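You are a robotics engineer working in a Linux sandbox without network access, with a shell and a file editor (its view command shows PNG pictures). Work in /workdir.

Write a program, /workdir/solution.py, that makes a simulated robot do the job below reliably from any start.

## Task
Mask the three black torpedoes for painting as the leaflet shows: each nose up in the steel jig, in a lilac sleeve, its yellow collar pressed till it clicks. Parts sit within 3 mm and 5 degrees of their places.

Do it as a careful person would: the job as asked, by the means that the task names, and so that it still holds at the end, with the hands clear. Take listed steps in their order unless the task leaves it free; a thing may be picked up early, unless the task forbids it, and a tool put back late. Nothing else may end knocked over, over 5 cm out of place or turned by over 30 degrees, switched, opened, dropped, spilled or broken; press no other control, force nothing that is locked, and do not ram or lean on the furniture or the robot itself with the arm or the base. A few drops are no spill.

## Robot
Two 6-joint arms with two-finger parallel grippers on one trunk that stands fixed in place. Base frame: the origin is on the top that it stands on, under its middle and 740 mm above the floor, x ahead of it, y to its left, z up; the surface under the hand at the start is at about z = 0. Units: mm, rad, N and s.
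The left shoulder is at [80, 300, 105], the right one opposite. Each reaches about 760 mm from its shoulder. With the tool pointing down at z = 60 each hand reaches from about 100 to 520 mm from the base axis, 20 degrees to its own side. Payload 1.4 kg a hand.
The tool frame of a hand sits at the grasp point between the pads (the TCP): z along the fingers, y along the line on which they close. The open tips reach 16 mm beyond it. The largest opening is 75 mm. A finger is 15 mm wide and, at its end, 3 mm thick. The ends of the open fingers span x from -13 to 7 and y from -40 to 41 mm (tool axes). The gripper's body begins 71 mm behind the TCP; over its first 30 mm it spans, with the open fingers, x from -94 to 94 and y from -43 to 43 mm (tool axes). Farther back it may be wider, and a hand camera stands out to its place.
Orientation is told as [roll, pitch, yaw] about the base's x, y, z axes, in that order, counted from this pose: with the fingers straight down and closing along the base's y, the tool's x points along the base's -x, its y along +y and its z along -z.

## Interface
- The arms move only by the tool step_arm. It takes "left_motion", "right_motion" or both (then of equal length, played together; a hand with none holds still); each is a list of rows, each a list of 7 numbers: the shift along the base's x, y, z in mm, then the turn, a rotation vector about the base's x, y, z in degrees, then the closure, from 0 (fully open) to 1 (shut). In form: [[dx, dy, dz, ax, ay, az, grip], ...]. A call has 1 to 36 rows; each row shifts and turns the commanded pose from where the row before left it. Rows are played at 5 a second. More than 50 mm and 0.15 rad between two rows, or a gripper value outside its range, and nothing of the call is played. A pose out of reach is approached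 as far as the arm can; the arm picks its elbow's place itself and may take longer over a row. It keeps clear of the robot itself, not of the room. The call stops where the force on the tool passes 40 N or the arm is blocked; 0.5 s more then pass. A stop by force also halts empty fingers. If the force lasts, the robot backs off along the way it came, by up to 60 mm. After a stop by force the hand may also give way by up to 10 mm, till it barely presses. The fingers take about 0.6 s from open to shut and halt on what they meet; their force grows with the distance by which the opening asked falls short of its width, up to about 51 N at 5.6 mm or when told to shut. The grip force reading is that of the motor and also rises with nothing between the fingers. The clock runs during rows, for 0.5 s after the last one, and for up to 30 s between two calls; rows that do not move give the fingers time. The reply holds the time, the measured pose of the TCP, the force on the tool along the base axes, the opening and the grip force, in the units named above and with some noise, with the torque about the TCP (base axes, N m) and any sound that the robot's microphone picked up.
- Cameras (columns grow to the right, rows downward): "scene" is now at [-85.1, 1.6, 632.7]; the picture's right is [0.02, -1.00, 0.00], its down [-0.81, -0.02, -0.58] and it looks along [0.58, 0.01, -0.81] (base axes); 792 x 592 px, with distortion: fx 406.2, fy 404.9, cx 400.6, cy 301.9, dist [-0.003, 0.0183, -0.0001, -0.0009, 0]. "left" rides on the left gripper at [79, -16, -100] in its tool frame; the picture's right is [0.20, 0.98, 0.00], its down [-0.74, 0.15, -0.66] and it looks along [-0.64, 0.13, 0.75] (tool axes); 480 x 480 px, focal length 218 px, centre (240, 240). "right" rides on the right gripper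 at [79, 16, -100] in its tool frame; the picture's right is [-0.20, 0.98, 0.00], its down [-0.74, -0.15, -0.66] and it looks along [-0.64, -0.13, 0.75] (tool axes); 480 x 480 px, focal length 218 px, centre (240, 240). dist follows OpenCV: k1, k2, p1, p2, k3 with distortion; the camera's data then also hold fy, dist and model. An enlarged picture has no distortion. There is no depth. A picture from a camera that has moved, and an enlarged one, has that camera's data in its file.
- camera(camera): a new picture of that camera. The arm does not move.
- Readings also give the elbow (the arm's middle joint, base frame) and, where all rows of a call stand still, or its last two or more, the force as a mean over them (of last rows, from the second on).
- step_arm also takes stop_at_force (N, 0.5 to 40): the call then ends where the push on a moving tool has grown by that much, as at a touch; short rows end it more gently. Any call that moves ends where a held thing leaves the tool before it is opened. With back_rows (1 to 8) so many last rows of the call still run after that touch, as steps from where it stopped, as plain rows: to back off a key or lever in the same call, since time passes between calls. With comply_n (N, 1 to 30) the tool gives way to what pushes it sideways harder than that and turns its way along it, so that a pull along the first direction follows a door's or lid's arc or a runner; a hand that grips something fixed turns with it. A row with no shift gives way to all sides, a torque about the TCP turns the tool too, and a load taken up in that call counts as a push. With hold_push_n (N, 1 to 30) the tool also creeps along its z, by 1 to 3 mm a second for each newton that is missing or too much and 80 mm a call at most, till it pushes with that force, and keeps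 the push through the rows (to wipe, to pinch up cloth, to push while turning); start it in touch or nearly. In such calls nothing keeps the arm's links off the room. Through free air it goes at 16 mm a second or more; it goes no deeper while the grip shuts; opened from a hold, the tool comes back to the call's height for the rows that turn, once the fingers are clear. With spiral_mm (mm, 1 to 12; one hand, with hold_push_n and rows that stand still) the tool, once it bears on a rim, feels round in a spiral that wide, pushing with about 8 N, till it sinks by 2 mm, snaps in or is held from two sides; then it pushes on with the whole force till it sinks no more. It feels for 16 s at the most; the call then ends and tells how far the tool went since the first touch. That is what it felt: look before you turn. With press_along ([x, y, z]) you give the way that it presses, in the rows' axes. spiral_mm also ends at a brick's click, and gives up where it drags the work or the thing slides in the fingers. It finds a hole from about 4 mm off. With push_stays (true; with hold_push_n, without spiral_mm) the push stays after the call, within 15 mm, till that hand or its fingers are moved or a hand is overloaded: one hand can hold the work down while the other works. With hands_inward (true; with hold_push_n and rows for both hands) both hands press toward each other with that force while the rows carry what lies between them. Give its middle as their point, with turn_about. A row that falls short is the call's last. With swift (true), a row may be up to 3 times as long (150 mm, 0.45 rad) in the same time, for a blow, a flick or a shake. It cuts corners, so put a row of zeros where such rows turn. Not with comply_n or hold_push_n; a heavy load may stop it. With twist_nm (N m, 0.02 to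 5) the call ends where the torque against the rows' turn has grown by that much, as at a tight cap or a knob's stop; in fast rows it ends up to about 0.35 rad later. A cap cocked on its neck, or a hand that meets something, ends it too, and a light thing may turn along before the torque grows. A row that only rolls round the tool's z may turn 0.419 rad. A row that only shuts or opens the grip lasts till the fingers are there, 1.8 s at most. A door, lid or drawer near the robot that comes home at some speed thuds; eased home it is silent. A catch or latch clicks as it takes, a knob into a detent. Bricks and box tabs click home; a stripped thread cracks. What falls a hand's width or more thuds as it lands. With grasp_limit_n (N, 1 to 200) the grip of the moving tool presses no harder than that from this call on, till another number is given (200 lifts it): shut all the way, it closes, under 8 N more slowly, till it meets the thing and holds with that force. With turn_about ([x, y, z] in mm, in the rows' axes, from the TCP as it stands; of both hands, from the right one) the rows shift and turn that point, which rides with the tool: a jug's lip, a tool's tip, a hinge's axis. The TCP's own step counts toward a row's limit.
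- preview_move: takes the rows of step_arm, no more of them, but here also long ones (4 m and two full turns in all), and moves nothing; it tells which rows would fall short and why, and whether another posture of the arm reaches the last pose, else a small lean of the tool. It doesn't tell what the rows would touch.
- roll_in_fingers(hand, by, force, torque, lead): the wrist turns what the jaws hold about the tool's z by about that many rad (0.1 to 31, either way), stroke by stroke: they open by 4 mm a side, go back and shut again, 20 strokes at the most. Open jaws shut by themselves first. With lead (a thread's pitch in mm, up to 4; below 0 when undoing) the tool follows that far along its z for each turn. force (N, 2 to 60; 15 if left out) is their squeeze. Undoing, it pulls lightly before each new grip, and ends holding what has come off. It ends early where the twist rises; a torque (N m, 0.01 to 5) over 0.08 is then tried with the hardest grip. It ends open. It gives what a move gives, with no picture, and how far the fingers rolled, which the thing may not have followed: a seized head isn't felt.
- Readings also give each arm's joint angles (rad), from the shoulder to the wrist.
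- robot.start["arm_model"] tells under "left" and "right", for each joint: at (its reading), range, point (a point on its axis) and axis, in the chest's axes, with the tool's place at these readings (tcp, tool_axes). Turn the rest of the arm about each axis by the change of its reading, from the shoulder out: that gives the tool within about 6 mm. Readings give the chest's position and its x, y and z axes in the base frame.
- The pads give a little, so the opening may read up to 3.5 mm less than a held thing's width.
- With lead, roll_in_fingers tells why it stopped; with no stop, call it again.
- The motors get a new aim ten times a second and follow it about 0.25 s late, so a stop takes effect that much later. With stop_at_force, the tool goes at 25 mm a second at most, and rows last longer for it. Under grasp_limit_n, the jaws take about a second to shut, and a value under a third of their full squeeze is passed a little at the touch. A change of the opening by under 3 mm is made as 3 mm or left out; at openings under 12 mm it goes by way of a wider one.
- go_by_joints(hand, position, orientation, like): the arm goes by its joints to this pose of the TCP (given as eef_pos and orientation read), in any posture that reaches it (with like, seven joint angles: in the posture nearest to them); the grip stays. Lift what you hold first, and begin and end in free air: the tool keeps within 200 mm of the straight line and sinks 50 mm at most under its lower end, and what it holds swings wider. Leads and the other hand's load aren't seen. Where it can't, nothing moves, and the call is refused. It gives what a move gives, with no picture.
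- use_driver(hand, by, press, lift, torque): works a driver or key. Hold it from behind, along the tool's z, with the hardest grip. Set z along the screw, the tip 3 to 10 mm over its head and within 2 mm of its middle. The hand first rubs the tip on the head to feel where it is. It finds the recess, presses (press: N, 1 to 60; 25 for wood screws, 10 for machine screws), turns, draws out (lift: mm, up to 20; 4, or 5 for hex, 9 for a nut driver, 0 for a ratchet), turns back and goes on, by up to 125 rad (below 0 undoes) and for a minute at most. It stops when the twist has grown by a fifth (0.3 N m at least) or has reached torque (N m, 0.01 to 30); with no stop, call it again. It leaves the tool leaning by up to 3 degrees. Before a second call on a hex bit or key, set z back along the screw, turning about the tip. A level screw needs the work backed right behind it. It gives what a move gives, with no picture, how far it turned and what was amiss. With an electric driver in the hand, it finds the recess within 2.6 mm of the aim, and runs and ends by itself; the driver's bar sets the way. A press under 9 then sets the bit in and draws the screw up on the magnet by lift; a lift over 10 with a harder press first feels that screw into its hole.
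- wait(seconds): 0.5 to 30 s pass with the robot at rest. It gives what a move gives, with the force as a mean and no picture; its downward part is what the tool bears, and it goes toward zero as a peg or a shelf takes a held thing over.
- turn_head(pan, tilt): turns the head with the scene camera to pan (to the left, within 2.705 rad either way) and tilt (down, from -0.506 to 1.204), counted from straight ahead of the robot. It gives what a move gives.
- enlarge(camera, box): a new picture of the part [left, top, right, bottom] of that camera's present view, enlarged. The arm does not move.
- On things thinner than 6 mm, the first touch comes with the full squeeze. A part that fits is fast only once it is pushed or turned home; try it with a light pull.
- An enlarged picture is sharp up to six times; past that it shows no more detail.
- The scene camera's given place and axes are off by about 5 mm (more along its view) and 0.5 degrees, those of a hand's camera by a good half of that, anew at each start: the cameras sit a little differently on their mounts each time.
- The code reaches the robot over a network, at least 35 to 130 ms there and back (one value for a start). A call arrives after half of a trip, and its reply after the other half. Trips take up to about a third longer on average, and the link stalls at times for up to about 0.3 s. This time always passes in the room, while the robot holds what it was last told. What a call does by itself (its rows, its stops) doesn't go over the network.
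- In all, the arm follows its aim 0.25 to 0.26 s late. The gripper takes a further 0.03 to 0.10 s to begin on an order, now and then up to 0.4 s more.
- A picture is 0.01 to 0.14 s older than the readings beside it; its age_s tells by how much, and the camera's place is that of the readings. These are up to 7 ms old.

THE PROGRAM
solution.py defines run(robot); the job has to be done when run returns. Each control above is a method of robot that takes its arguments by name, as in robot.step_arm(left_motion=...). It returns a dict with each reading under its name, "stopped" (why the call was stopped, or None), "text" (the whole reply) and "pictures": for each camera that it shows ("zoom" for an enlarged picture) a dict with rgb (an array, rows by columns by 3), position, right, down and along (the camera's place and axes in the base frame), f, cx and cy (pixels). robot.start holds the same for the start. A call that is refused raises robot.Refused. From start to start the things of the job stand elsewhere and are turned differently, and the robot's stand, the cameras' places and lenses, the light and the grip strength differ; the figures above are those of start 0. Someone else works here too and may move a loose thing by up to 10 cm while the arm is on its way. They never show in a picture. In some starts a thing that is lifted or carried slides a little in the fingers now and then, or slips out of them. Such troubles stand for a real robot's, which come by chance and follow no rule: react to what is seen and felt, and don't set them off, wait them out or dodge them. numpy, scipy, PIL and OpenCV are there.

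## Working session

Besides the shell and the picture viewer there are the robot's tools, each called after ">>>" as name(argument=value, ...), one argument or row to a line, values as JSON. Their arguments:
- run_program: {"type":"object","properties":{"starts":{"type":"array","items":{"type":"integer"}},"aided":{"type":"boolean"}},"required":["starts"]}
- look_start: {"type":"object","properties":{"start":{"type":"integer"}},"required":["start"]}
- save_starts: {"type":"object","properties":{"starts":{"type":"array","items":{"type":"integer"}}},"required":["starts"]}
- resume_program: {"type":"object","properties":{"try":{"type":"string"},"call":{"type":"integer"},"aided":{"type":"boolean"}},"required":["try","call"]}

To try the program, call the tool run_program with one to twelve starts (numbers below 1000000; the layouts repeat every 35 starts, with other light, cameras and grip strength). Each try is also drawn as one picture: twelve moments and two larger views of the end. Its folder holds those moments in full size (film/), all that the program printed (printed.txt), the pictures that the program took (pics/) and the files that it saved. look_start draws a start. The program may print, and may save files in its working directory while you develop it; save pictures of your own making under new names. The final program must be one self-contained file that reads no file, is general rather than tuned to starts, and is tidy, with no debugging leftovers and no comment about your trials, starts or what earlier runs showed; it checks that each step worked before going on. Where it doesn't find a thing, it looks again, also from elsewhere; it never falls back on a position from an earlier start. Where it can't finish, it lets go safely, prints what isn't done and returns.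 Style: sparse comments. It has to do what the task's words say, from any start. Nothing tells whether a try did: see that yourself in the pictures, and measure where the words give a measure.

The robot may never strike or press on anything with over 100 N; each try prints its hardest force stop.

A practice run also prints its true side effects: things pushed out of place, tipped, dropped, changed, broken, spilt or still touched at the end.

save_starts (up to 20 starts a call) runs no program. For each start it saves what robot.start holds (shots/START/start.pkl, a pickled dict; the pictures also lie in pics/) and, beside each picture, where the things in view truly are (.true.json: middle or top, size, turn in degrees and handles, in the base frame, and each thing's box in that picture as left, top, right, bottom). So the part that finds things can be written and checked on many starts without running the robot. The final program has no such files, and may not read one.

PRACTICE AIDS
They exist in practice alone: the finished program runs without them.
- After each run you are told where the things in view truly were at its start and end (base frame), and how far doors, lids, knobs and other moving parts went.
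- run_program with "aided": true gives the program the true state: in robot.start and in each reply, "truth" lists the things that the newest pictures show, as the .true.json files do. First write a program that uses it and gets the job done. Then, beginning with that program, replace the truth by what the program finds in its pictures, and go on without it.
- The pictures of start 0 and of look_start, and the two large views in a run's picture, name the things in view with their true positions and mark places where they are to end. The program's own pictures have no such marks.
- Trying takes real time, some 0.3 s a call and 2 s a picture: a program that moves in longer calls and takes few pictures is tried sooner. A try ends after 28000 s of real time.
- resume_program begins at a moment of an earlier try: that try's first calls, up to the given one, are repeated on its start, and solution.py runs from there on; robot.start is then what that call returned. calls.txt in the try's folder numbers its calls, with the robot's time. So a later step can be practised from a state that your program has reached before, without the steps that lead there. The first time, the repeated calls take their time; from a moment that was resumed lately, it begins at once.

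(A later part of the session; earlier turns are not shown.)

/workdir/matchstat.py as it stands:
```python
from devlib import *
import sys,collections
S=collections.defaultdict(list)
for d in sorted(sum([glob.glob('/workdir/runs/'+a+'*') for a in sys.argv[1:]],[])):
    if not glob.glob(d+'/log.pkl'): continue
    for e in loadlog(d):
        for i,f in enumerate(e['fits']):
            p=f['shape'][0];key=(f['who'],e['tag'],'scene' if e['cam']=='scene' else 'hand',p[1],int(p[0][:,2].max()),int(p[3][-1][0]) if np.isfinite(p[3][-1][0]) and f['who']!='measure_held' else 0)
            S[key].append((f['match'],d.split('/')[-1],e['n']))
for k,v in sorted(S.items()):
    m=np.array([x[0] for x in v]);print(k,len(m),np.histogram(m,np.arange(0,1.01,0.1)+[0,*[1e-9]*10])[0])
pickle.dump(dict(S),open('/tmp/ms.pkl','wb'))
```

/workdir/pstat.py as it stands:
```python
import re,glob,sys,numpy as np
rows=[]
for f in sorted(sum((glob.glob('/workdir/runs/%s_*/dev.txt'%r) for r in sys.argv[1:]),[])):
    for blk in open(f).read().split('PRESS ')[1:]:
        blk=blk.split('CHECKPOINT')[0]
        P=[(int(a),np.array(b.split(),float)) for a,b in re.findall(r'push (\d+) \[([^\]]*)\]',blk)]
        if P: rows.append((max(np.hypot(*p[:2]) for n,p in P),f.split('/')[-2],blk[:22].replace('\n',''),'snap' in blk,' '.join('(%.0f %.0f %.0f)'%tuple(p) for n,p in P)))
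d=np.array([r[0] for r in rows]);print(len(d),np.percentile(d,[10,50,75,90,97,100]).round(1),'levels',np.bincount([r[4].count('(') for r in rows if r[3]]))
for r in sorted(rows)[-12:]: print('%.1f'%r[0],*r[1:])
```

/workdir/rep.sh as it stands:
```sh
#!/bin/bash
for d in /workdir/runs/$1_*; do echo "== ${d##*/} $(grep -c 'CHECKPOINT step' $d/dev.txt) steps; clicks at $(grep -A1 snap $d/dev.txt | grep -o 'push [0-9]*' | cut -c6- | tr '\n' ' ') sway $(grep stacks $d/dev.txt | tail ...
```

>>> run_program(
  starts=[90,91,92,93,94,95,96,97,98,99,104,105],
)

```text
start 90: the program ran to its end; ended at 624 s after 446 calls; force stops 0; side effects: none; picture: runs/028_start90/film.png
truly, at the start (base frame, mm): primed torpedo middle [357.0, 180.0, 94.0], turned -90.0 degrees; lilac masking sleeve middle [387.0, -200.0, 59.0], turned -90.0 degrees; primed torpedo middle [321.0, 235.0, 94.0], turned -94.0 degrees; lilac masking sleeve middle [352.0, -255.0, 59.0], turned -90.0 degrees; primed torpedo middle [288.0, 290.0, 94.0], turned -84.0 degrees; lilac masking sleeve middle [317.0, -310.0, 59.0], turned -90.0 degrees; yellow masking collar middle [207.0, 84.0, 16.0], turned 77.0 degrees; yellow masking collar middle [242.0, 34.0, 16.0], turned 44.0 degrees; yellow masking collar middle [247.0, -338.0, 16.0], turned -135.0 degrees; spray jig middle [337.0, -10.0, 33.0], turned -90.0 degrees; masking board middle [307.0, -10.0, 28.0], turned -90.0 degrees; leaflet middle [592.0, -10.0, 133.0], turned -90.0 degrees
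truly, at the end (base frame, mm): primed torpedo middle [337.0, 55.0, 100.0], turned -91.0 degrees; lilac masking sleeve middle [337.0, -10.0, 105.0], turned -84.0 degrees; primed torpedo middle [337.0, -10.0, 100.0], turned -117.0 degrees; lilac masking sleeve middle [337.0, -75.0, 105.0], turned -60.0 degrees; primed torpedo middle [337.0, -75.0, 100.0], turned -104.0 degrees; lilac masking sleeve middle [337.0, 55.0, 105.0], turned -97.0 degrees; yellow masking collar middle [337.0, 55.0, 160.0], turned 63.0 degrees; yellow masking collar middle [337.0, -10.0, 160.0], turned 13.0 degrees; yellow masking collar middle [337.0, -74.0, 160.0], turned -65.0 degrees
All three torpedoes are masked.

start 91: the program ran to its end; ended at 557 s after 420 calls; force stops 0; side effects: none; picture: runs/028_start91/film.png
truly, at the start (base frame, mm): primed torpedo middle [407.0, 80.0, 94.0], turned -90.0 degrees; lilac masking sleeve middle [437.0, -300.0, 59.0], turned -90.0 degrees; primed torpedo middle [372.0, 135.0, 94.0], turned -90.0 degrees; lilac masking sleeve middle [402.0, -355.0, 59.0], turned -90.0 degrees; primed torpedo middle [337.0, 190.0, 94.0], turned -90.0 degrees; lilac masking sleeve middle [367.0, -410.0, 59.0], turned -90.0 degrees; yellow masking collar middle [240.0, -170.0, 16.0], turned -81.0 degrees; yellow masking collar middle [267.0, 18.0, 16.0], turned -39.0 degrees; yellow masking collar middle [248.0, -112.0, 16.0], turned -107.0 degrees; spray jig middle [387.0, -110.0, 33.0], turned -90.0 degrees; masking board middle [357.0, -110.0, 28.0], turned -90.0 degrees; leaflet middle [642.0, -110.0, 133.0], turned -90.0 degrees; blue tray middle [247.0, 635.0, 13.0], turned -90.0 degrees
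truly, at the end (base frame, mm): primed torpedo middle [387.0, -45.0, 100.0], turned -115.0 degrees; lilac masking sleeve middle [387.0, -175.0, 105.0], turned -70.0 degrees; primed torpedo middle [387.0, -110.0, 100.0], turned -130.0 degrees; lilac masking sleeve middle [387.0, -110.0, 105.0], turned -54.0 degrees; primed torpedo middle [387.0, -175.0, 100.0], turned -129.0 degrees; lilac masking sleeve middle [387.0, -45.0, 105.0], turned -58.0 degrees; yellow masking collar middle [387.0, -175.0, 160.0], turned -87.0 degrees; yellow masking collar middle [387.0, -110.0, 160.0], turned -45.0 degrees; yellow masking collar middle [387.0, -45.0, 160.0], turned -96.0 degrees; blue tray middle [247.0, 635.0, 13.0], turned -90.0 degrees; spray jig middle [387.0, -110.0, 33.0], turned -90.0 degrees; masking board middle [357.0, -110.0, 28.0], turned -90.0 degrees
All three torpedoes are masked.

start 92: the program ran to its end; ended at 616 s after 443 calls; force stops 0; side effects: none; picture: runs/028_start92/film.png
truly, at the start (base frame, mm): primed torpedo middle [407.0, 80.0, 94.0], turned -90.0 degrees; lilac masking sleeve middle [437.0, -300.0, 59.0], turned -90.0 degrees; primed torpedo middle [372.0, 135.0, 94.0], turned -90.0 degrees; lilac masking sleeve middle [402.0, -355.0, 59.0], turned -90.0 degrees; primed torpedo middle [337.0, 190.0, 94.0], turned -90.0 degrees; lilac masking sleeve middle [367.0, -410.0, 59.0], turned -90.0 degrees; yellow masking collar middle [230.0, -294.0, 16.0], turned 8.0 degrees; yellow masking collar middle [278.0, -304.0, 16.0], turned -106.0 degrees; yellow masking collar middle [274.0, 1.0, 16.0], turned -64.0 degrees; spray jig middle [387.0, -110.0, 33.0], turned -90.0 degrees; masking board middle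 [357.0, -110.0, 28.0], turned -90.0 degrees; leaflet middle [646.0, -119.0, 133.0], turned -91.0 degrees; blue tray middle [247.0, 635.0, 13.0], turned -90.0 degrees
truly, at the end (base frame, mm): primed torpedo middle [387.0, -45.0, 100.0], turned -115.0 degrees; lilac masking sleeve middle [387.0, -175.0, 105.0], turned -68.0 degrees; primed torpedo middle [387.0, -110.0, 100.0], turned -129.0 degrees; lilac masking sleeve middle [387.0, -110.0, 105.0], turned -59.0 degrees; primed torpedo middle [387.0, -175.0, 100.0], turned -134.0 degrees; lilac masking sleeve middle [387.0, -45.0, 105.0], turned -60.0 degrees; yellow masking collar middle [387.0, -175.0, 160.0], turned 68.0 degrees; yellow masking collar middle [387.0, -110.0, 160.0], turned -30.0 degrees; yellow masking collar middle [387.0, -45.0, 160.0], turned -107.0 degrees; blue tray middle [247.0, 635.0, 13.0], turned -90.0 degrees; spray jig middle [387.0, -110.0, 33.0], turned -90.0 degrees; masking board middle [357.0, -110.0, 28.0], turned -90.0 degrees
the collar is not between the fingers
the collar is not where it was
All three torpedoes are masked.

start 93: the program ran to its end; ended at 553 s after 434 calls; force stops 0; side effects: none; picture: runs/028_start93/film.png
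truly, at the start (base frame, mm): primed torpedo middle [357.0, 30.0, 94.0], turned -90.0 degrees; lilac masking sleeve middle [387.0, -350.0, 59.0], turned -90.0 degrees; primed torpedo middle [322.0, 85.0, 94.0], turned -90.0 degrees; lilac masking sleeve middle [352.0, -405.0, 59.0], turned -90.0 degrees; primed torpedo middle [287.0, 140.0, 94.0], turned -90.0 degrees; lilac masking sleeve middle [317.0, -460.0, 59.0], turned -90.0 degrees; yellow masking collar middle [206.0, 29.0, 16.0], turned -14.0 degrees; yellow masking collar middle [238.0, -144.0, 16.0], turned -19.0 degrees; spray jig middle [337.0, -160.0, 33.0], turned -90.0 degrees; masking board middle [307.0, -160.0, 28.0], turned -90.0 degrees; leaflet middle [592.0, -160.0, 133.0], turned -90.0 degrees; blue tray middle [197.0, 585.0, 13.0], turned -90.0 degrees
truly, at the end (base frame, mm): primed torpedo middle [337.0, -95.0, 100.0], turned -121.0 degrees; lilac masking sleeve middle [337.0, -225.0, 105.0], turned -54.0 degrees; primed torpedo middle [336.0, -160.0, 100.0], turned -134.0 degrees; lilac masking sleeve middle [337.0, -160.0, 105.0], turned -58.0 degrees; primed torpedo middle [337.0, -225.0, 100.0], turned -133.0 degrees; lilac masking sleeve middle [337.0, -95.0, 105.0], turned -48.0 degrees; yellow masking collar middle [337.0, -95.0, 160.0], turned -39.0 degrees; yellow masking collar middle [336.0, -160.0, 160.0], turned 8.0 degrees; yellow masking collar middle [337.0, -225.0, 160.0], turned -22.0 degrees; spray jig middle [337.0, -160.0, 33.0], turned -90.0 degrees; blue tray middle [197.0, 585.0, 13.0], turned -90.0 degrees; masking board middle [307.0, -160.0, 28.0], turned -90.0 degrees
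All three torpedoes are masked.

start 94: the program ran to its end; ended at 535 s after 411 calls; force stops 0; side effects: none; picture: runs/028_start94/film.png
truly, at the start (base frame, mm): primed torpedo middle [407.0, 80.0, 94.0], turned -90.0 degrees; lilac masking sleeve middle [437.0, -300.0, 59.0], turned -90.0 degrees; primed torpedo middle [372.0, 135.0, 94.0], turned -90.0 degrees; lilac masking sleeve middle [402.0, -355.0, 59.0], turned -90.0 degrees; primed torpedo middle [337.0, 190.0, 94.0], turned -90.0 degrees; lilac masking sleeve middle [367.0, -410.0, 59.0], turned -90.0 degrees; yellow masking collar middle [204.0, -66.0, 16.0], turned 51.0 degrees; yellow masking collar middle [264.0, -130.0, 16.0], turned -99.0 degrees; yellow masking collar middle [264.0, -261.0, 16.0], turned -144.0 degrees; spray jig middle [387.0, -110.0, 33.0], turned -90.0 degrees; masking board middle [357.0, -110.0, 28.0], turned -90.0 degrees; leaflet middle [642.0, -110.0, 133.0], turned -90.0 degrees; blue tray middle [247.0, 635.0, 13.0], turned -90.0 degrees
truly, at the end (base frame, mm): primed torpedo middle [387.0, -45.0, 100.0], turned -118.0 degrees; lilac masking sleeve middle [387.0, -175.0, 105.0], turned -58.0 degrees; primed torpedo middle [387.0, -110.0, 100.0], turned -132.0 degrees; lilac masking sleeve middle [387.0, -110.0, 105.0], turned -55.0 degrees; primed torpedo middle [387.0, -175.0, 100.0], turned -133.0 degrees; lilac masking sleeve middle [387.0, -45.0, 105.0], turned -58.0 degrees; yellow masking collar middle [387.0, -45.0, 160.0], turned 58.0 degrees; yellow masking collar middle [387.0, -110.0, 160.0], turned -109.0 degrees; yellow masking collar middle [387.0, -175.0, 160.0], turned -103.0 degrees; blue tray middle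 [247.0, 635.0, 13.0], turned -90.0 degrees; spray jig middle [387.0, -110.0, 33.0], turned -90.0 degrees; masking board middle [357.0, -110.0, 28.0], turned -90.0 degrees
All three torpedoes are masked.

start 95: the program ran to its end; ended at 567 s after 423 calls; force stops 0; side effects: none; picture: runs/028_start95/film.png
truly, at the start (base frame, mm): primed torpedo middle [407.0, 180.0, 94.0], turned -90.0 degrees; lilac masking sleeve middle [437.0, -200.0, 59.0], turned -90.0 degrees; primed torpedo middle [372.0, 235.0, 94.0], turned -96.0 degrees; lilac masking sleeve middle [403.0, -251.0, 60.0], turned -85.0 degrees; primed torpedo middle [337.0, 290.0, 94.0], turned -90.0 degrees; lilac masking sleeve middle [367.0, -310.0, 59.0], turned -90.0 degrees; yellow masking collar middle [279.0, 177.0, 16.0], turned 52.0 degrees; yellow masking collar middle [279.0, 30.0, 16.0], turned -138.0 degrees; yellow masking collar middle [205.0, -220.0, 16.0], turned 48.0 degrees; spray jig middle [387.0, -10.0, 33.0], turned -90.0 degrees; masking board middle [357.0, -10.0, 28.0], turned -90.0 degrees; leaflet middle [648.0, -21.0, 133.0], turned -89.0 degrees
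truly, at the end (base frame, mm): primed torpedo middle [387.0, 55.0, 100.0], turned -103.0 degrees; lilac masking sleeve middle [387.0, -75.0, 105.0], turned -75.0 degrees; primed torpedo middle [387.0, -10.0, 100.0], turned -130.0 degrees; lilac masking sleeve middle [388.0, -10.0, 105.0], turned -83.0 degrees; primed torpedo middle [387.0, -75.0, 100.0], turned -139.0 degrees; lilac masking sleeve middle [387.0, 55.0, 105.0], turned -65.0 degrees; yellow masking collar middle [387.0, 55.0, 160.0], turned 48.0 degrees; yellow masking collar middle [387.0, -10.0, 160.0], turned -140.0 degrees; yellow masking collar middle [387.0, -75.0, 160.0], turned 103.0 degrees
All three torpedoes are masked.

start 96: the program ran to its end; ended at 600 s after 443 calls; force stops 0; side effects: none; picture: runs/028_start96/film.png
truly, at the start (base frame, mm): primed torpedo middle [357.0, 30.0, 94.0], turned -90.0 degrees; lilac masking sleeve middle [387.0, -350.0, 59.0], turned -90.0 degrees; primed torpedo middle [322.0, 85.0, 94.0], turned -90.0 degrees; lilac masking sleeve middle [352.0, -405.0, 59.0], turned -90.0 degrees; primed torpedo middle [287.0, 140.0, 94.0], turned -90.0 degrees; lilac masking sleeve middle [317.0, -460.0, 59.0], turned -90.0 degrees; yellow masking collar middle [213.0, -124.0, 16.0], turned -54.0 degrees; yellow masking collar middle [211.0, -8.0, 16.0], turned 142.0 degrees; yellow masking collar middle [251.0, -187.0, 16.0], turned -82.0 degrees; spray jig middle [337.0, -160.0, 33.0], turned -90.0 degrees; masking board middle [307.0, -160.0, 28.0], turned -90.0 degrees; leaflet middle [592.0, -160.0, 133.0], turned -90.0 degrees; blue tray middle [197.0, 585.0, 13.0], turned -90.0 degrees
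truly, at the end (base frame, mm): primed torpedo middle [337.0, -95.0, 100.0], turned -119.0 degrees; lilac masking sleeve middle [337.0, -225.0, 105.0], turned -66.0 degrees; primed torpedo middle [337.0, -160.0, 100.0], turned -133.0 degrees; lilac masking sleeve middle [337.0, -160.0, 105.0], turned -56.0 degrees; primed torpedo middle [337.0, -225.0, 100.0], turned -135.0 degrees; lilac masking sleeve middle [337.0, -95.0, 105.0], turned -47.0 degrees; yellow masking collar middle [337.0, -160.0, 160.0], turned -73.0 degrees; yellow masking collar middle [337.0, -95.0, 160.0], turned 114.0 degrees; yellow masking collar middle [337.0, -225.0, 160.0], turned -25.0 degrees; spray jig middle [337.0, -160.0, 33.0], turned -90.0 degrees; masking board middle [307.0, -160.0, 28.0], turned -90.0 degrees; blue tray middle [197.0, 585.0, 13.0], turned -90.0 degrees
the collar is not between the fingers
All three torpedoes are masked.

start 97: the program ran to its end; ended at 556 s after 411 calls; force stops 0; side effects: none; picture: runs/028_start97/film.png
truly, at the start (base frame, mm): primed torpedo middle [407.0, 80.0, 94.0], turned -90.0 degrees; lilac masking sleeve middle [437.0, -300.0, 59.0], turned -90.0 degrees; primed torpedo middle [372.0, 135.0, 94.0], turned -90.0 degrees; lilac masking sleeve middle [402.0, -355.0, 59.0], turned -90.0 degrees; primed torpedo middle [337.0, 190.0, 94.0], turned -90.0 degrees; lilac masking sleeve middle [367.0, -410.0, 59.0], turned -90.0 degrees; yellow masking collar middle [304.0, -416.0, 16.0], turned -75.0 degrees; yellow masking collar middle [230.0, -159.0, 16.0], turned -177.0 degrees; yellow masking collar middle [258.0, -95.0, 16.0], turned 151.0 degrees; spray jig middle [387.0, -110.0, 33.0],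 turned -90.0 degrees; masking board middle [357.0, -110.0, 28.0], turned -90.0 degrees; leaflet middle [642.0, -110.0, 133.0], turned -90.0 degrees; blue tray middle [247.0, 635.0, 13.0], turned -90.0 degrees
truly, at the end (base frame, mm): primed torpedo middle [387.0, -45.0, 100.0], turned -116.0 degrees; lilac masking sleeve middle [387.0, -175.0, 105.0], turned -69.0 degrees; primed torpedo middle [387.0, -110.0, 100.0], turned -132.0 degrees; lilac masking sleeve middle [387.0, -110.0, 105.0], turned -62.0 degrees; primed torpedo middle [387.0, -175.0, 100.0], turned -130.0 degrees; lilac masking sleeve middle [387.0, -45.0, 105.0], turned -59.0 degrees; yellow masking collar middle [387.0, -45.0, 160.0], turned 0.0 degrees; yellow masking collar middle [387.0, -175.0, 160.0], turned -164.0 degrees; yellow masking collar middle [387.0, -110.0, 160.0], turned 160.0 degrees; blue tray middle [247.0, 635.0, 13.0], turned -90.0 degrees; spray jig middle [387.0, -110.0, 33.0], turned -90.0 degrees; masking board middle [357.0, -110.0, 28.0], turned -90.0 degrees
All three torpedoes are masked.

start 98: the program ran to its end; ended at 594 s after 443 calls; force stops 0; side effects: none; picture: runs/028_start98/film.png
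truly, at the start (base frame, mm): primed torpedo middle [407.0, 80.0, 94.0], turned -90.0 degrees; lilac masking sleeve middle [437.0, -300.0, 59.0], turned -90.0 degrees; primed torpedo middle [372.0, 135.0, 94.0], turned -90.0 degrees; lilac masking sleeve middle [402.0, -355.0, 59.0], turned -90.0 degrees; primed torpedo middle [337.0, 190.0, 94.0], turned -90.0 degrees; lilac masking sleeve middle [367.0, -410.0, 59.0], turned -90.0 degrees; yellow masking collar middle [213.0, -131.0, 16.0], turned -164.0 degrees; yellow masking collar middle [284.0, -127.0, 16.0], turned -45.0 degrees; yellow masking collar middle [215.0, -379.0, 16.0], turned 43.0 degrees; spray jig middle [387.0, -110.0, 33.0], turned -90.0 degrees; masking board middle [357.0, -110.0, 28.0], turned -90.0 degrees; leaflet middle [642.0, -110.0, 133.0], turned -90.0 degrees; blue tray middle [247.0, 635.0, 13.0], turned -90.0 degrees
truly, at the end (base frame, mm): primed torpedo middle [387.0, -45.0, 100.0], turned -110.0 degrees; lilac masking sleeve middle [387.0, -175.0, 105.0], turned -56.0 degrees; primed torpedo middle [387.0, -110.0, 100.0], turned -135.0 degrees; lilac masking sleeve middle [387.0, -110.0, 105.0], turned -62.0 degrees; primed torpedo middle [386.0, -175.0, 100.0], turned -132.0 degrees; lilac masking sleeve middle [387.0, -45.0, 105.0], turned -61.0 degrees; yellow masking collar middle [387.0, -110.0, 160.0], turned -139.0 degrees; yellow masking collar middle [387.0, -45.0, 160.0], turned -24.0 degrees; yellow masking collar middle [386.0, -175.0, 160.0], turned 126.0 degrees; blue tray middle [247.0, 635.0, 13.0], turned -90.0 degrees; spray jig middle [387.0, -110.0, 33.0], turned -90.0 degrees; masking board middle [357.0, -110.0, 28.0], turned -90.0 degrees
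All three torpedoes are masked.

start 99: the program ran to its end; ended at 627 s after 462 calls; force stops 0; side effects: none; picture: runs/028_start99/film.png
truly, at the start (base frame, mm): primed torpedo middle [407.0, 130.0, 94.0], turned -90.0 degrees; lilac masking sleeve middle [434.0, -249.0, 59.0], turned -92.0 degrees; primed torpedo middle [372.0, 185.0, 94.0], turned -90.0 degrees; lilac masking sleeve middle [402.0, -305.0, 59.0], turned -90.0 degrees; primed torpedo middle [337.0, 240.0, 94.0], turned -90.0 degrees; lilac masking sleeve middle [367.0, -360.0, 59.0], turned -90.0 degrees; yellow masking collar middle [269.0, -83.0, 16.0], turned -117.0 degrees; yellow masking collar middle [276.0, -340.0, 16.0], turned 147.0 degrees; yellow masking collar middle [260.0, -187.0, 16.0], turned -126.0 degrees; spray jig middle [387.0, -60.0, 33.0], turned -90.0 degrees; masking board middle [357.0, -60.0, 28.0], turned -90.0 degrees; leaflet middle [645.0, -70.0, 133.0], turned -90.0 degrees; blue tray middle [247.0, 685.0, 13.0], turned -90.0 degrees
truly, at the end (base frame, mm): primed torpedo middle [387.0, 5.0, 100.0], turned -108.0 degrees; lilac masking sleeve middle [387.0, -125.0, 105.0], turned -69.0 degrees; primed torpedo middle [387.0, -60.0, 100.0], turned -121.0 degrees; lilac masking sleeve middle [387.0, -60.0, 105.0], turned -61.0 degrees; primed torpedo middle [387.0, -125.0, 100.0], turned -130.0 degrees; lilac masking sleeve middle [387.0, 5.0, 105.0], turned -53.0 degrees; yellow masking collar middle [387.0, 5.0, 160.0], turned -79.0 degrees; yellow masking collar middle [387.0, -60.0, 160.0], turned -114.0 degrees; yellow masking collar middle [387.0, -125.0, 160.0], turned -81.0 degrees; blue tray middle [247.0,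 685.0, 13.0], turned -90.0 degrees
the right arm stopped in row 8 (right hand): the held thing left the tool; the commanded pose is now the measured one
the collar is not where it was
All three torpedoes are masked.

start 104: the program ran to its end; ended at 585 s after 427 calls; force stops 0; side effects: none; picture: runs/028_start104/film.png
truly, at the start (base frame, mm): primed torpedo middle [357.0, 130.0, 94.0], turned -90.0 degrees; lilac masking sleeve middle [387.0, -250.0, 59.0], turned -90.0 degrees; primed torpedo middle [322.0, 185.0, 94.0], turned -90.0 degrees; lilac masking sleeve middle [352.0, -305.0, 59.0], turned -90.0 degrees; primed torpedo middle [288.0, 239.0, 94.0], turned -75.0 degrees; lilac masking sleeve middle [317.0, -360.0, 59.0], turned -90.0 degrees; yellow masking collar middle [159.0, -10.0, 16.0], turned -99.0 degrees; yellow masking collar middle [205.0, -299.0, 16.0], turned 154.0 degrees; yellow masking collar middle [160.0, -177.0, 16.0], turned -178.0 degrees; spray jig middle [337.0, -60.0, 33.0], turned -90.0 degrees; masking board middle [307.0, -60.0, 28.0], turned -90.0 degrees; leaflet middle [592.0, -60.0, 133.0], turned -90.0 degrees
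truly, at the end (base frame, mm): primed torpedo middle [337.0, 5.0, 100.0], turned -118.0 degrees; lilac masking sleeve middle [338.0, -125.0, 105.0], turned -59.0 degrees; primed torpedo middle [337.0, -60.0, 100.0], turned -110.0 degrees; lilac masking sleeve middle [337.0, -60.0, 105.0], turned -74.0 degrees; primed torpedo middle [337.0, -125.0, 100.0], turned -107.0 degrees; lilac masking sleeve middle [337.0, 5.0, 105.0], turned -85.0 degrees; yellow masking collar middle [337.0, 5.0, 160.0], turned -112.0 degrees; yellow masking collar middle [337.0, -125.0, 160.0], turned -135.0 degrees; yellow masking collar middle [337.0, -60.0, 160.0], turned -141.0 degrees; spray jig middle [337.0, -60.0, 33.0], turned -90.0 degrees
All three torpedoes are masked.

start 105: the program ran to its end; ended at 601 s after 441 calls; force stops 0; side effects: none; picture: runs/028_start105/film.png
truly, at the start (base frame, mm): primed torpedo middle [407.0, 180.0, 94.0], turned -90.0 degrees; lilac masking sleeve middle [437.0, -200.0, 59.0], turned -90.0 degrees; primed torpedo middle [372.0, 235.0, 94.0], turned -92.0 degrees; lilac masking sleeve middle [401.0, -251.0, 60.0], turned -93.0 degrees; primed torpedo middle [337.0, 290.0, 94.0], turned -90.0 degrees; lilac masking sleeve middle [367.0, -310.0, 59.0], turned -90.0 degrees; yellow masking collar middle [201.0, 46.0, 16.0], turned -126.0 degrees; yellow masking collar middle [269.0, 174.0, 16.0], turned -140.0 degrees; yellow masking collar middle [251.0, 113.0, 16.0], turned 25.0 degrees; spray jig middle [387.0, -10.0, 33.0], turned -90.0 degrees; masking board middle [357.0, -10.0, 28.0], turned -90.0 degrees; leaflet middle [642.0, -10.0, 133.0], turned -90.0 degrees
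truly, at the end (base frame, mm): primed torpedo middle [387.0, 55.0, 100.0], turned -108.0 degrees; lilac masking sleeve middle [387.0, -75.0, 105.0], turned -74.0 degrees; primed torpedo middle [387.0, -10.0, 100.0], turned -122.0 degrees; lilac masking sleeve middle [387.0, -10.0, 105.0], turned -91.0 degrees; primed torpedo middle [387.0, -75.0, 100.0], turned -139.0 degrees; lilac masking sleeve middle [387.0, 55.0, 105.0], turned -64.0 degrees; yellow masking collar middle [387.0, 55.0, 160.0], turned -133.0 degrees; yellow masking collar middle [387.0, -75.0, 160.0], turned 177.0 degrees; yellow masking collar middle [387.0, -10.0, 160.0], turned 15.0 degrees
All three torpedoes are masked.
```

```bash
cd /workdir && ./rep.sh 028; python3 matchstat.py 028 | cut -c1-170; grep -c SEEK runs/028*/dev.txt | grep -v ":0"
```

```text
== 028_start104 13 steps; clicks at 16 16 16  sway [0.2 0.1][0.1 0.1][-0.2 0.4]
== 028_start105 14 steps; clicks at 16 12 16  sway [-0.3 0.3][-0.4 -0.2][-0.0 0.3]
== 028_start90 14 steps; clicks at 12 12 16  sway [0.1 0.5][-0.0 0.1][-0.3 -0.1]
== 028_start91 13 steps; clicks at 16 16 12  sway [0.0 0.3][0.3 0.6][0.2 0.3]
== 028_start92 15 steps; clicks at 8 12 16  sway [ 0.1 -0.2][0.3 0.5][0.0 0.3]
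[249 344s] TROUBLE the collar is not between the fingers
[267 372s] TROUBLE the collar is not where it was
== 028_start93 14 steps; clicks at 8 20 12  sway [ 0.1 -0.2][-0.2 -0.3][0.4 0.2]
== 028_start94 13 steps; clicks at 16 16 16  sway [0.4 0.3][-0.1 0.2][-0.2 0.2]
== 028_start95 13 steps; clicks at 12 12 12  sway [ 0.3 -0.1][0.3 0.1][-0.0 0.3]
== 028_start96 14 steps; clicks at 12 12 12  sway [0.5 0.0][ 0.3 -0.4][0.3 0.0]
[378 513s] TROUBLE the collar is not between the fingers
== 028_start97 13 steps; clicks at 8 8 12  sway [-0.2 0.1][-0.0 0.3][-0.3 0.1]
== 028_start98 14 steps; clicks at 20 12 16  sway [-0.5 -0.1][-0.3 -0.1][-0.3 -0.2]
== 028_start99 15 steps; clicks at 12 16 12  sway [-0.2 0.0][0.1 0.2][0.0 0.5]
[263 362s] TROUBLE the right arm stopped in row 8 (right hand): the held thing left the tool; the commanded pose is now the measured one
[337 464s] TROUBLE the collar is not where it was
('anchor', 'anchor', 'hand', 0, 167, 52) 72 [ 0  0  0  0  0  0  0  0  0 72]
('anchor', 'anchor', 'hand', 0, 167, 110) 72 [ 0  0  0  0  0  0  0  1 27 44]
('anchor', 'anchor', 'hand', 0, 167, 140) 72 [ 0  0  0  0  0  3 10 11  9 39]
('anchor', 'anchor', 'hand', 0, 167, 153) 40 [ 0  0  0  0  0  0  0  0  3 37]
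('anchor', 'anchor', 'hand', 1, 12, -1) 81 [ 2  0  0  0  0  0  0  0  0 79]
('anchor', 'anchor', 'hand', 2, 98, -1) 72 [ 0  0  0  0  0  0  0  0  1 71]
('check_jig', 'check_jig', 'scene', 0, 21, 0) 378 [  0   0   0   0   0   0   0  80 182 116]
('find_fingers', 'find_fingers', 'hand', 0, 14, -13) 24 [ 0  0  0  0  0  0  0  0 22  2]
('inspect', 'inspect', 'scene', 0, 167, 50) 495 [ 72 236  75   4   0   0   0   0   0 108]
('inspect', 'inspect', 'scene', 0, 167, 155) 495 [ 10  29  30   3   0   0   0   0   0 423]
('inspect', 'inspect', 'scene', 1, 12, 0) 315 [159   0   0   0   0   0   0   0 156   0]
('inspect', 'inspect', 'scene', 2, 98, 0) 315 [  0   0   0   0   0   0   0  32 243  40]
('measure_held', 'measure_held', 'hand', 0, 167, 0) 108 [  0   0   0   0   0   0   0   0   2 106]
('measure_held', 'measure_held', 'hand', 1, 12, 0) 108 [ 0  0  0  0  0  0  6 72 27  3]
('measure_held', 'measure_held', 'hand', 2, 98, 0) 108 [ 0  0  0  0  0  0  0  0 24 84]
('measure_held', 'measure_held', 'scene', 0, 167, 0) 72 [ 0  0  0  0  0  0  0  0  4 68]
('measure_held', 'measure_held', 'scene', 1, 12, 0) 72 [ 0  0  2  8 34 25  3  0  0  0]
('measure_held', 'measure_held', 'scene', 2, 98, 0) 72 [ 0  0  0  0  2  1  2  6  3 58]
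('settled_fit', 'check_guesses', 'scene', 0, 167, 42) 360 [  0   0  13 140 109  98   0   0   0   0]
('settled_fit', 'check_guesses', 'scene', 0, 167, 52) 36 [ 0  0  0  0  0  0  0  0  0 36]
('settled_fit', 'check_guesses', 'scene', 1, 12, -1) 3100 [  0  19 456 925 877 297 142  51   9 324]
('settled_fit', 'check_guesses', 'scene', 2, 98, -1) 432 [  0   0   0   0  88 192  75   5  57  15]
('settled_fit', 'survey', 'scene', 0, 167, 52) 36 [ 0  0  0  0  0  0  0  0  0 36]
('settled_fit', 'survey', 'scene', 1, 12, -1) 302 [  2   0   0   0   0   0  34  19 195  52]
('settled_fit', 'survey', 'scene', 2, 98, -1) 144 [  0   0   0   0   0   0   0   0   0 144]
('sight_jig', 'sight_jig', 'hand', 0, 21, 0) 246 [  0   0   0   0   0   0   2  57 112  75]
```

```bash
cd /workdir && ls && cat build.sh && wc -l src/*.py && grep PRESS runs/028_start90/dev.txt runs/028_start93/dev.txt runs/028_start98/dev.txt runs/028_start105/dev.txt; python3 pstat.py 028
```

```text
__pycache__
build.sh
cmap.py
dev.py
devlib.py
e1.py
e2.py
ed.py
explib.py
firsts.pkl
ins.py
kin.py
low.py
lyingtest.py
matchstat.py
mc.py
mont.py
mv.py
old
pics
pics.py
pstat.py
rep.sh
runs
shapefit.py
shots
solution.py
src
start0
vis.py
x1.py
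x2.py
x_drop.py
#!/bin/bash
cd /workdir
python3 -c "
import glob
open('solution.py','w').write('\n\n\n'.join(open(f).read().strip('\n') for f in sorted(glob.glob('src/*.py')))+'\n')"
if [ "$1" != final ]; then cat dev.py $@ >> solution.py; fi; python3 -m py_compile solution.py
  177 src/a_geometry.py
   73 src/b_shapes.py
  166 src/c_sight.py
  334 src/d_bench.py
  177 src/e_arm.py
  121 src/f_paths.py
  297 src/g_hand.py
  127 src/h_fitting.py
  173 src/i_job.py
 1645 total
runs/028_start90/dev.txt:[290 403s] PRESS left 2 32 tilt 30 sway [ 0.0 -0.3 -0.0]
runs/028_start90/dev.txt:[348 483s] PRESS right 1 32 tilt 30 sway [0.4 0.3 0.0]
runs/028_start90/dev.txt:[407 564s] PRESS right 0 32 tilt 24 sway [0.4 0.4 0.0]
runs/028_start90/dev.txt:[429 598s] PRESS right 0 4 tilt 24 sway [-1.8  3.0 -0.0]
runs/028_start93/dev.txt:[282 357s] PRESS right 2 32 tilt 30 sway [0.4 0.2 0.0]
runs/028_start93/dev.txt:[336 429s] PRESS right 1 32 tilt 30 sway [0.7 0.1 0.0]
runs/028_start93/dev.txt:[359 459s] PRESS right 1 4 tilt 30 sway [ 3.2  2.0 -0.0]
runs/028_start93/dev.txt:[414 528s] PRESS right 0 32 tilt 30 sway [ 0.6 -0.0  0.0]
runs/028_start98/dev.txt:[285 376s] PRESS right 2 32 tilt 30 sway [-0.3 -0.2  0.0]
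runs/028_start98/dev.txt:[309 412s] PRESS right 2 4 tilt 36 sway [ 2.4  2.4 -0.0]
runs/028_start98/dev.txt:[366 489s] PRESS right 1 32 tilt 30 sway [0.0 0.2 0.0]
runs/028_start98/dev.txt:[421 563s] PRESS right 0 32 tilt 30 sway [0.2 0.2 0.0]
runs/028_start105/dev.txt:[290 382s] PRESS left 2 32 tilt 30 sway [0.4 0.2 0.0]
runs/028_start105/dev.txt:[347 463s] PRESS right 1 32 tilt 30 sway [-0.0  0.1  0.0]
runs/028_start105/dev.txt:[401 541s] PRESS right 0 32 tilt 30 sway [ 0.3 -0.0  0.0]
runs/028_start105/dev.txt:[423 574s] PRESS right 0 4 tilt 30 sway [ 1.2  2.0 -0.0]
40 [ 1.2  3.8  6.3  8.1 10.4 10.8] levels [ 0  0  4 16 14  2]
6.0 028_start105 left 2 32 tilt 30 sway True (-0 3 -2) (-1 3 -3) (-2 4 -4) (-3 5 -7)
6.0 028_start96 right 0 32 tilt 24 swa True (-4 -1 -1) (-5 -1 -2) (-6 -1 -4)
7.0 028_start92 right 0 32 tilt 24 swa True (-1 -2 -2) (-2 -3 -3) (-6 -4 -5) (-5 -4 -7)
7.0 028_start105 right 0 32 tilt 30 swa True (-5 -5 -2) (-5 -3 -3) (-5 -3 -5) (-4 -1 -7)
7.1 028_start90 right 1 32 tilt 30 swa True (-4 -1 -1) (-5 -2 -2) (-6 -3 -4)
7.3 028_start104 right 0 32 tilt 24 swa True (-2 -3 -1) (-5 -4 -2) (-6 -3 -3) (-6 -4 -7)
7.4 028_start91 right 2 32 tilt 24 swa True (-2 -1 -3) (-4 -3 -6) (-6 -3 -7) (-6 -4 -9)
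8.0 028_start90 right 0 32 tilt 24 swa True (-5 -2 -1) (-6 -2 -2) (-8 -2 -3) (-8 -2 -7)
9.4 028_start96 right 2 32 tilt 24 swa True (-8 -5 -2) (-8 -5 -3) (-6 -4 -4)
10.0 028_start91 right 1 32 tilt 24 swa True (-6 -0 -3) (-8 -1 -5) (-9 -2 -7) (-9 -4 -9)
10.5 028_start91 right 0 32 tilt 24 swa True (-6 -2 -5) (-8 -2 -6) (-10 -2 -9)
10.8 028_start96 right 1 32 tilt 24 swa True (-10 -4 -2) (-10 -4 -3) (-10 -3 -4)
```

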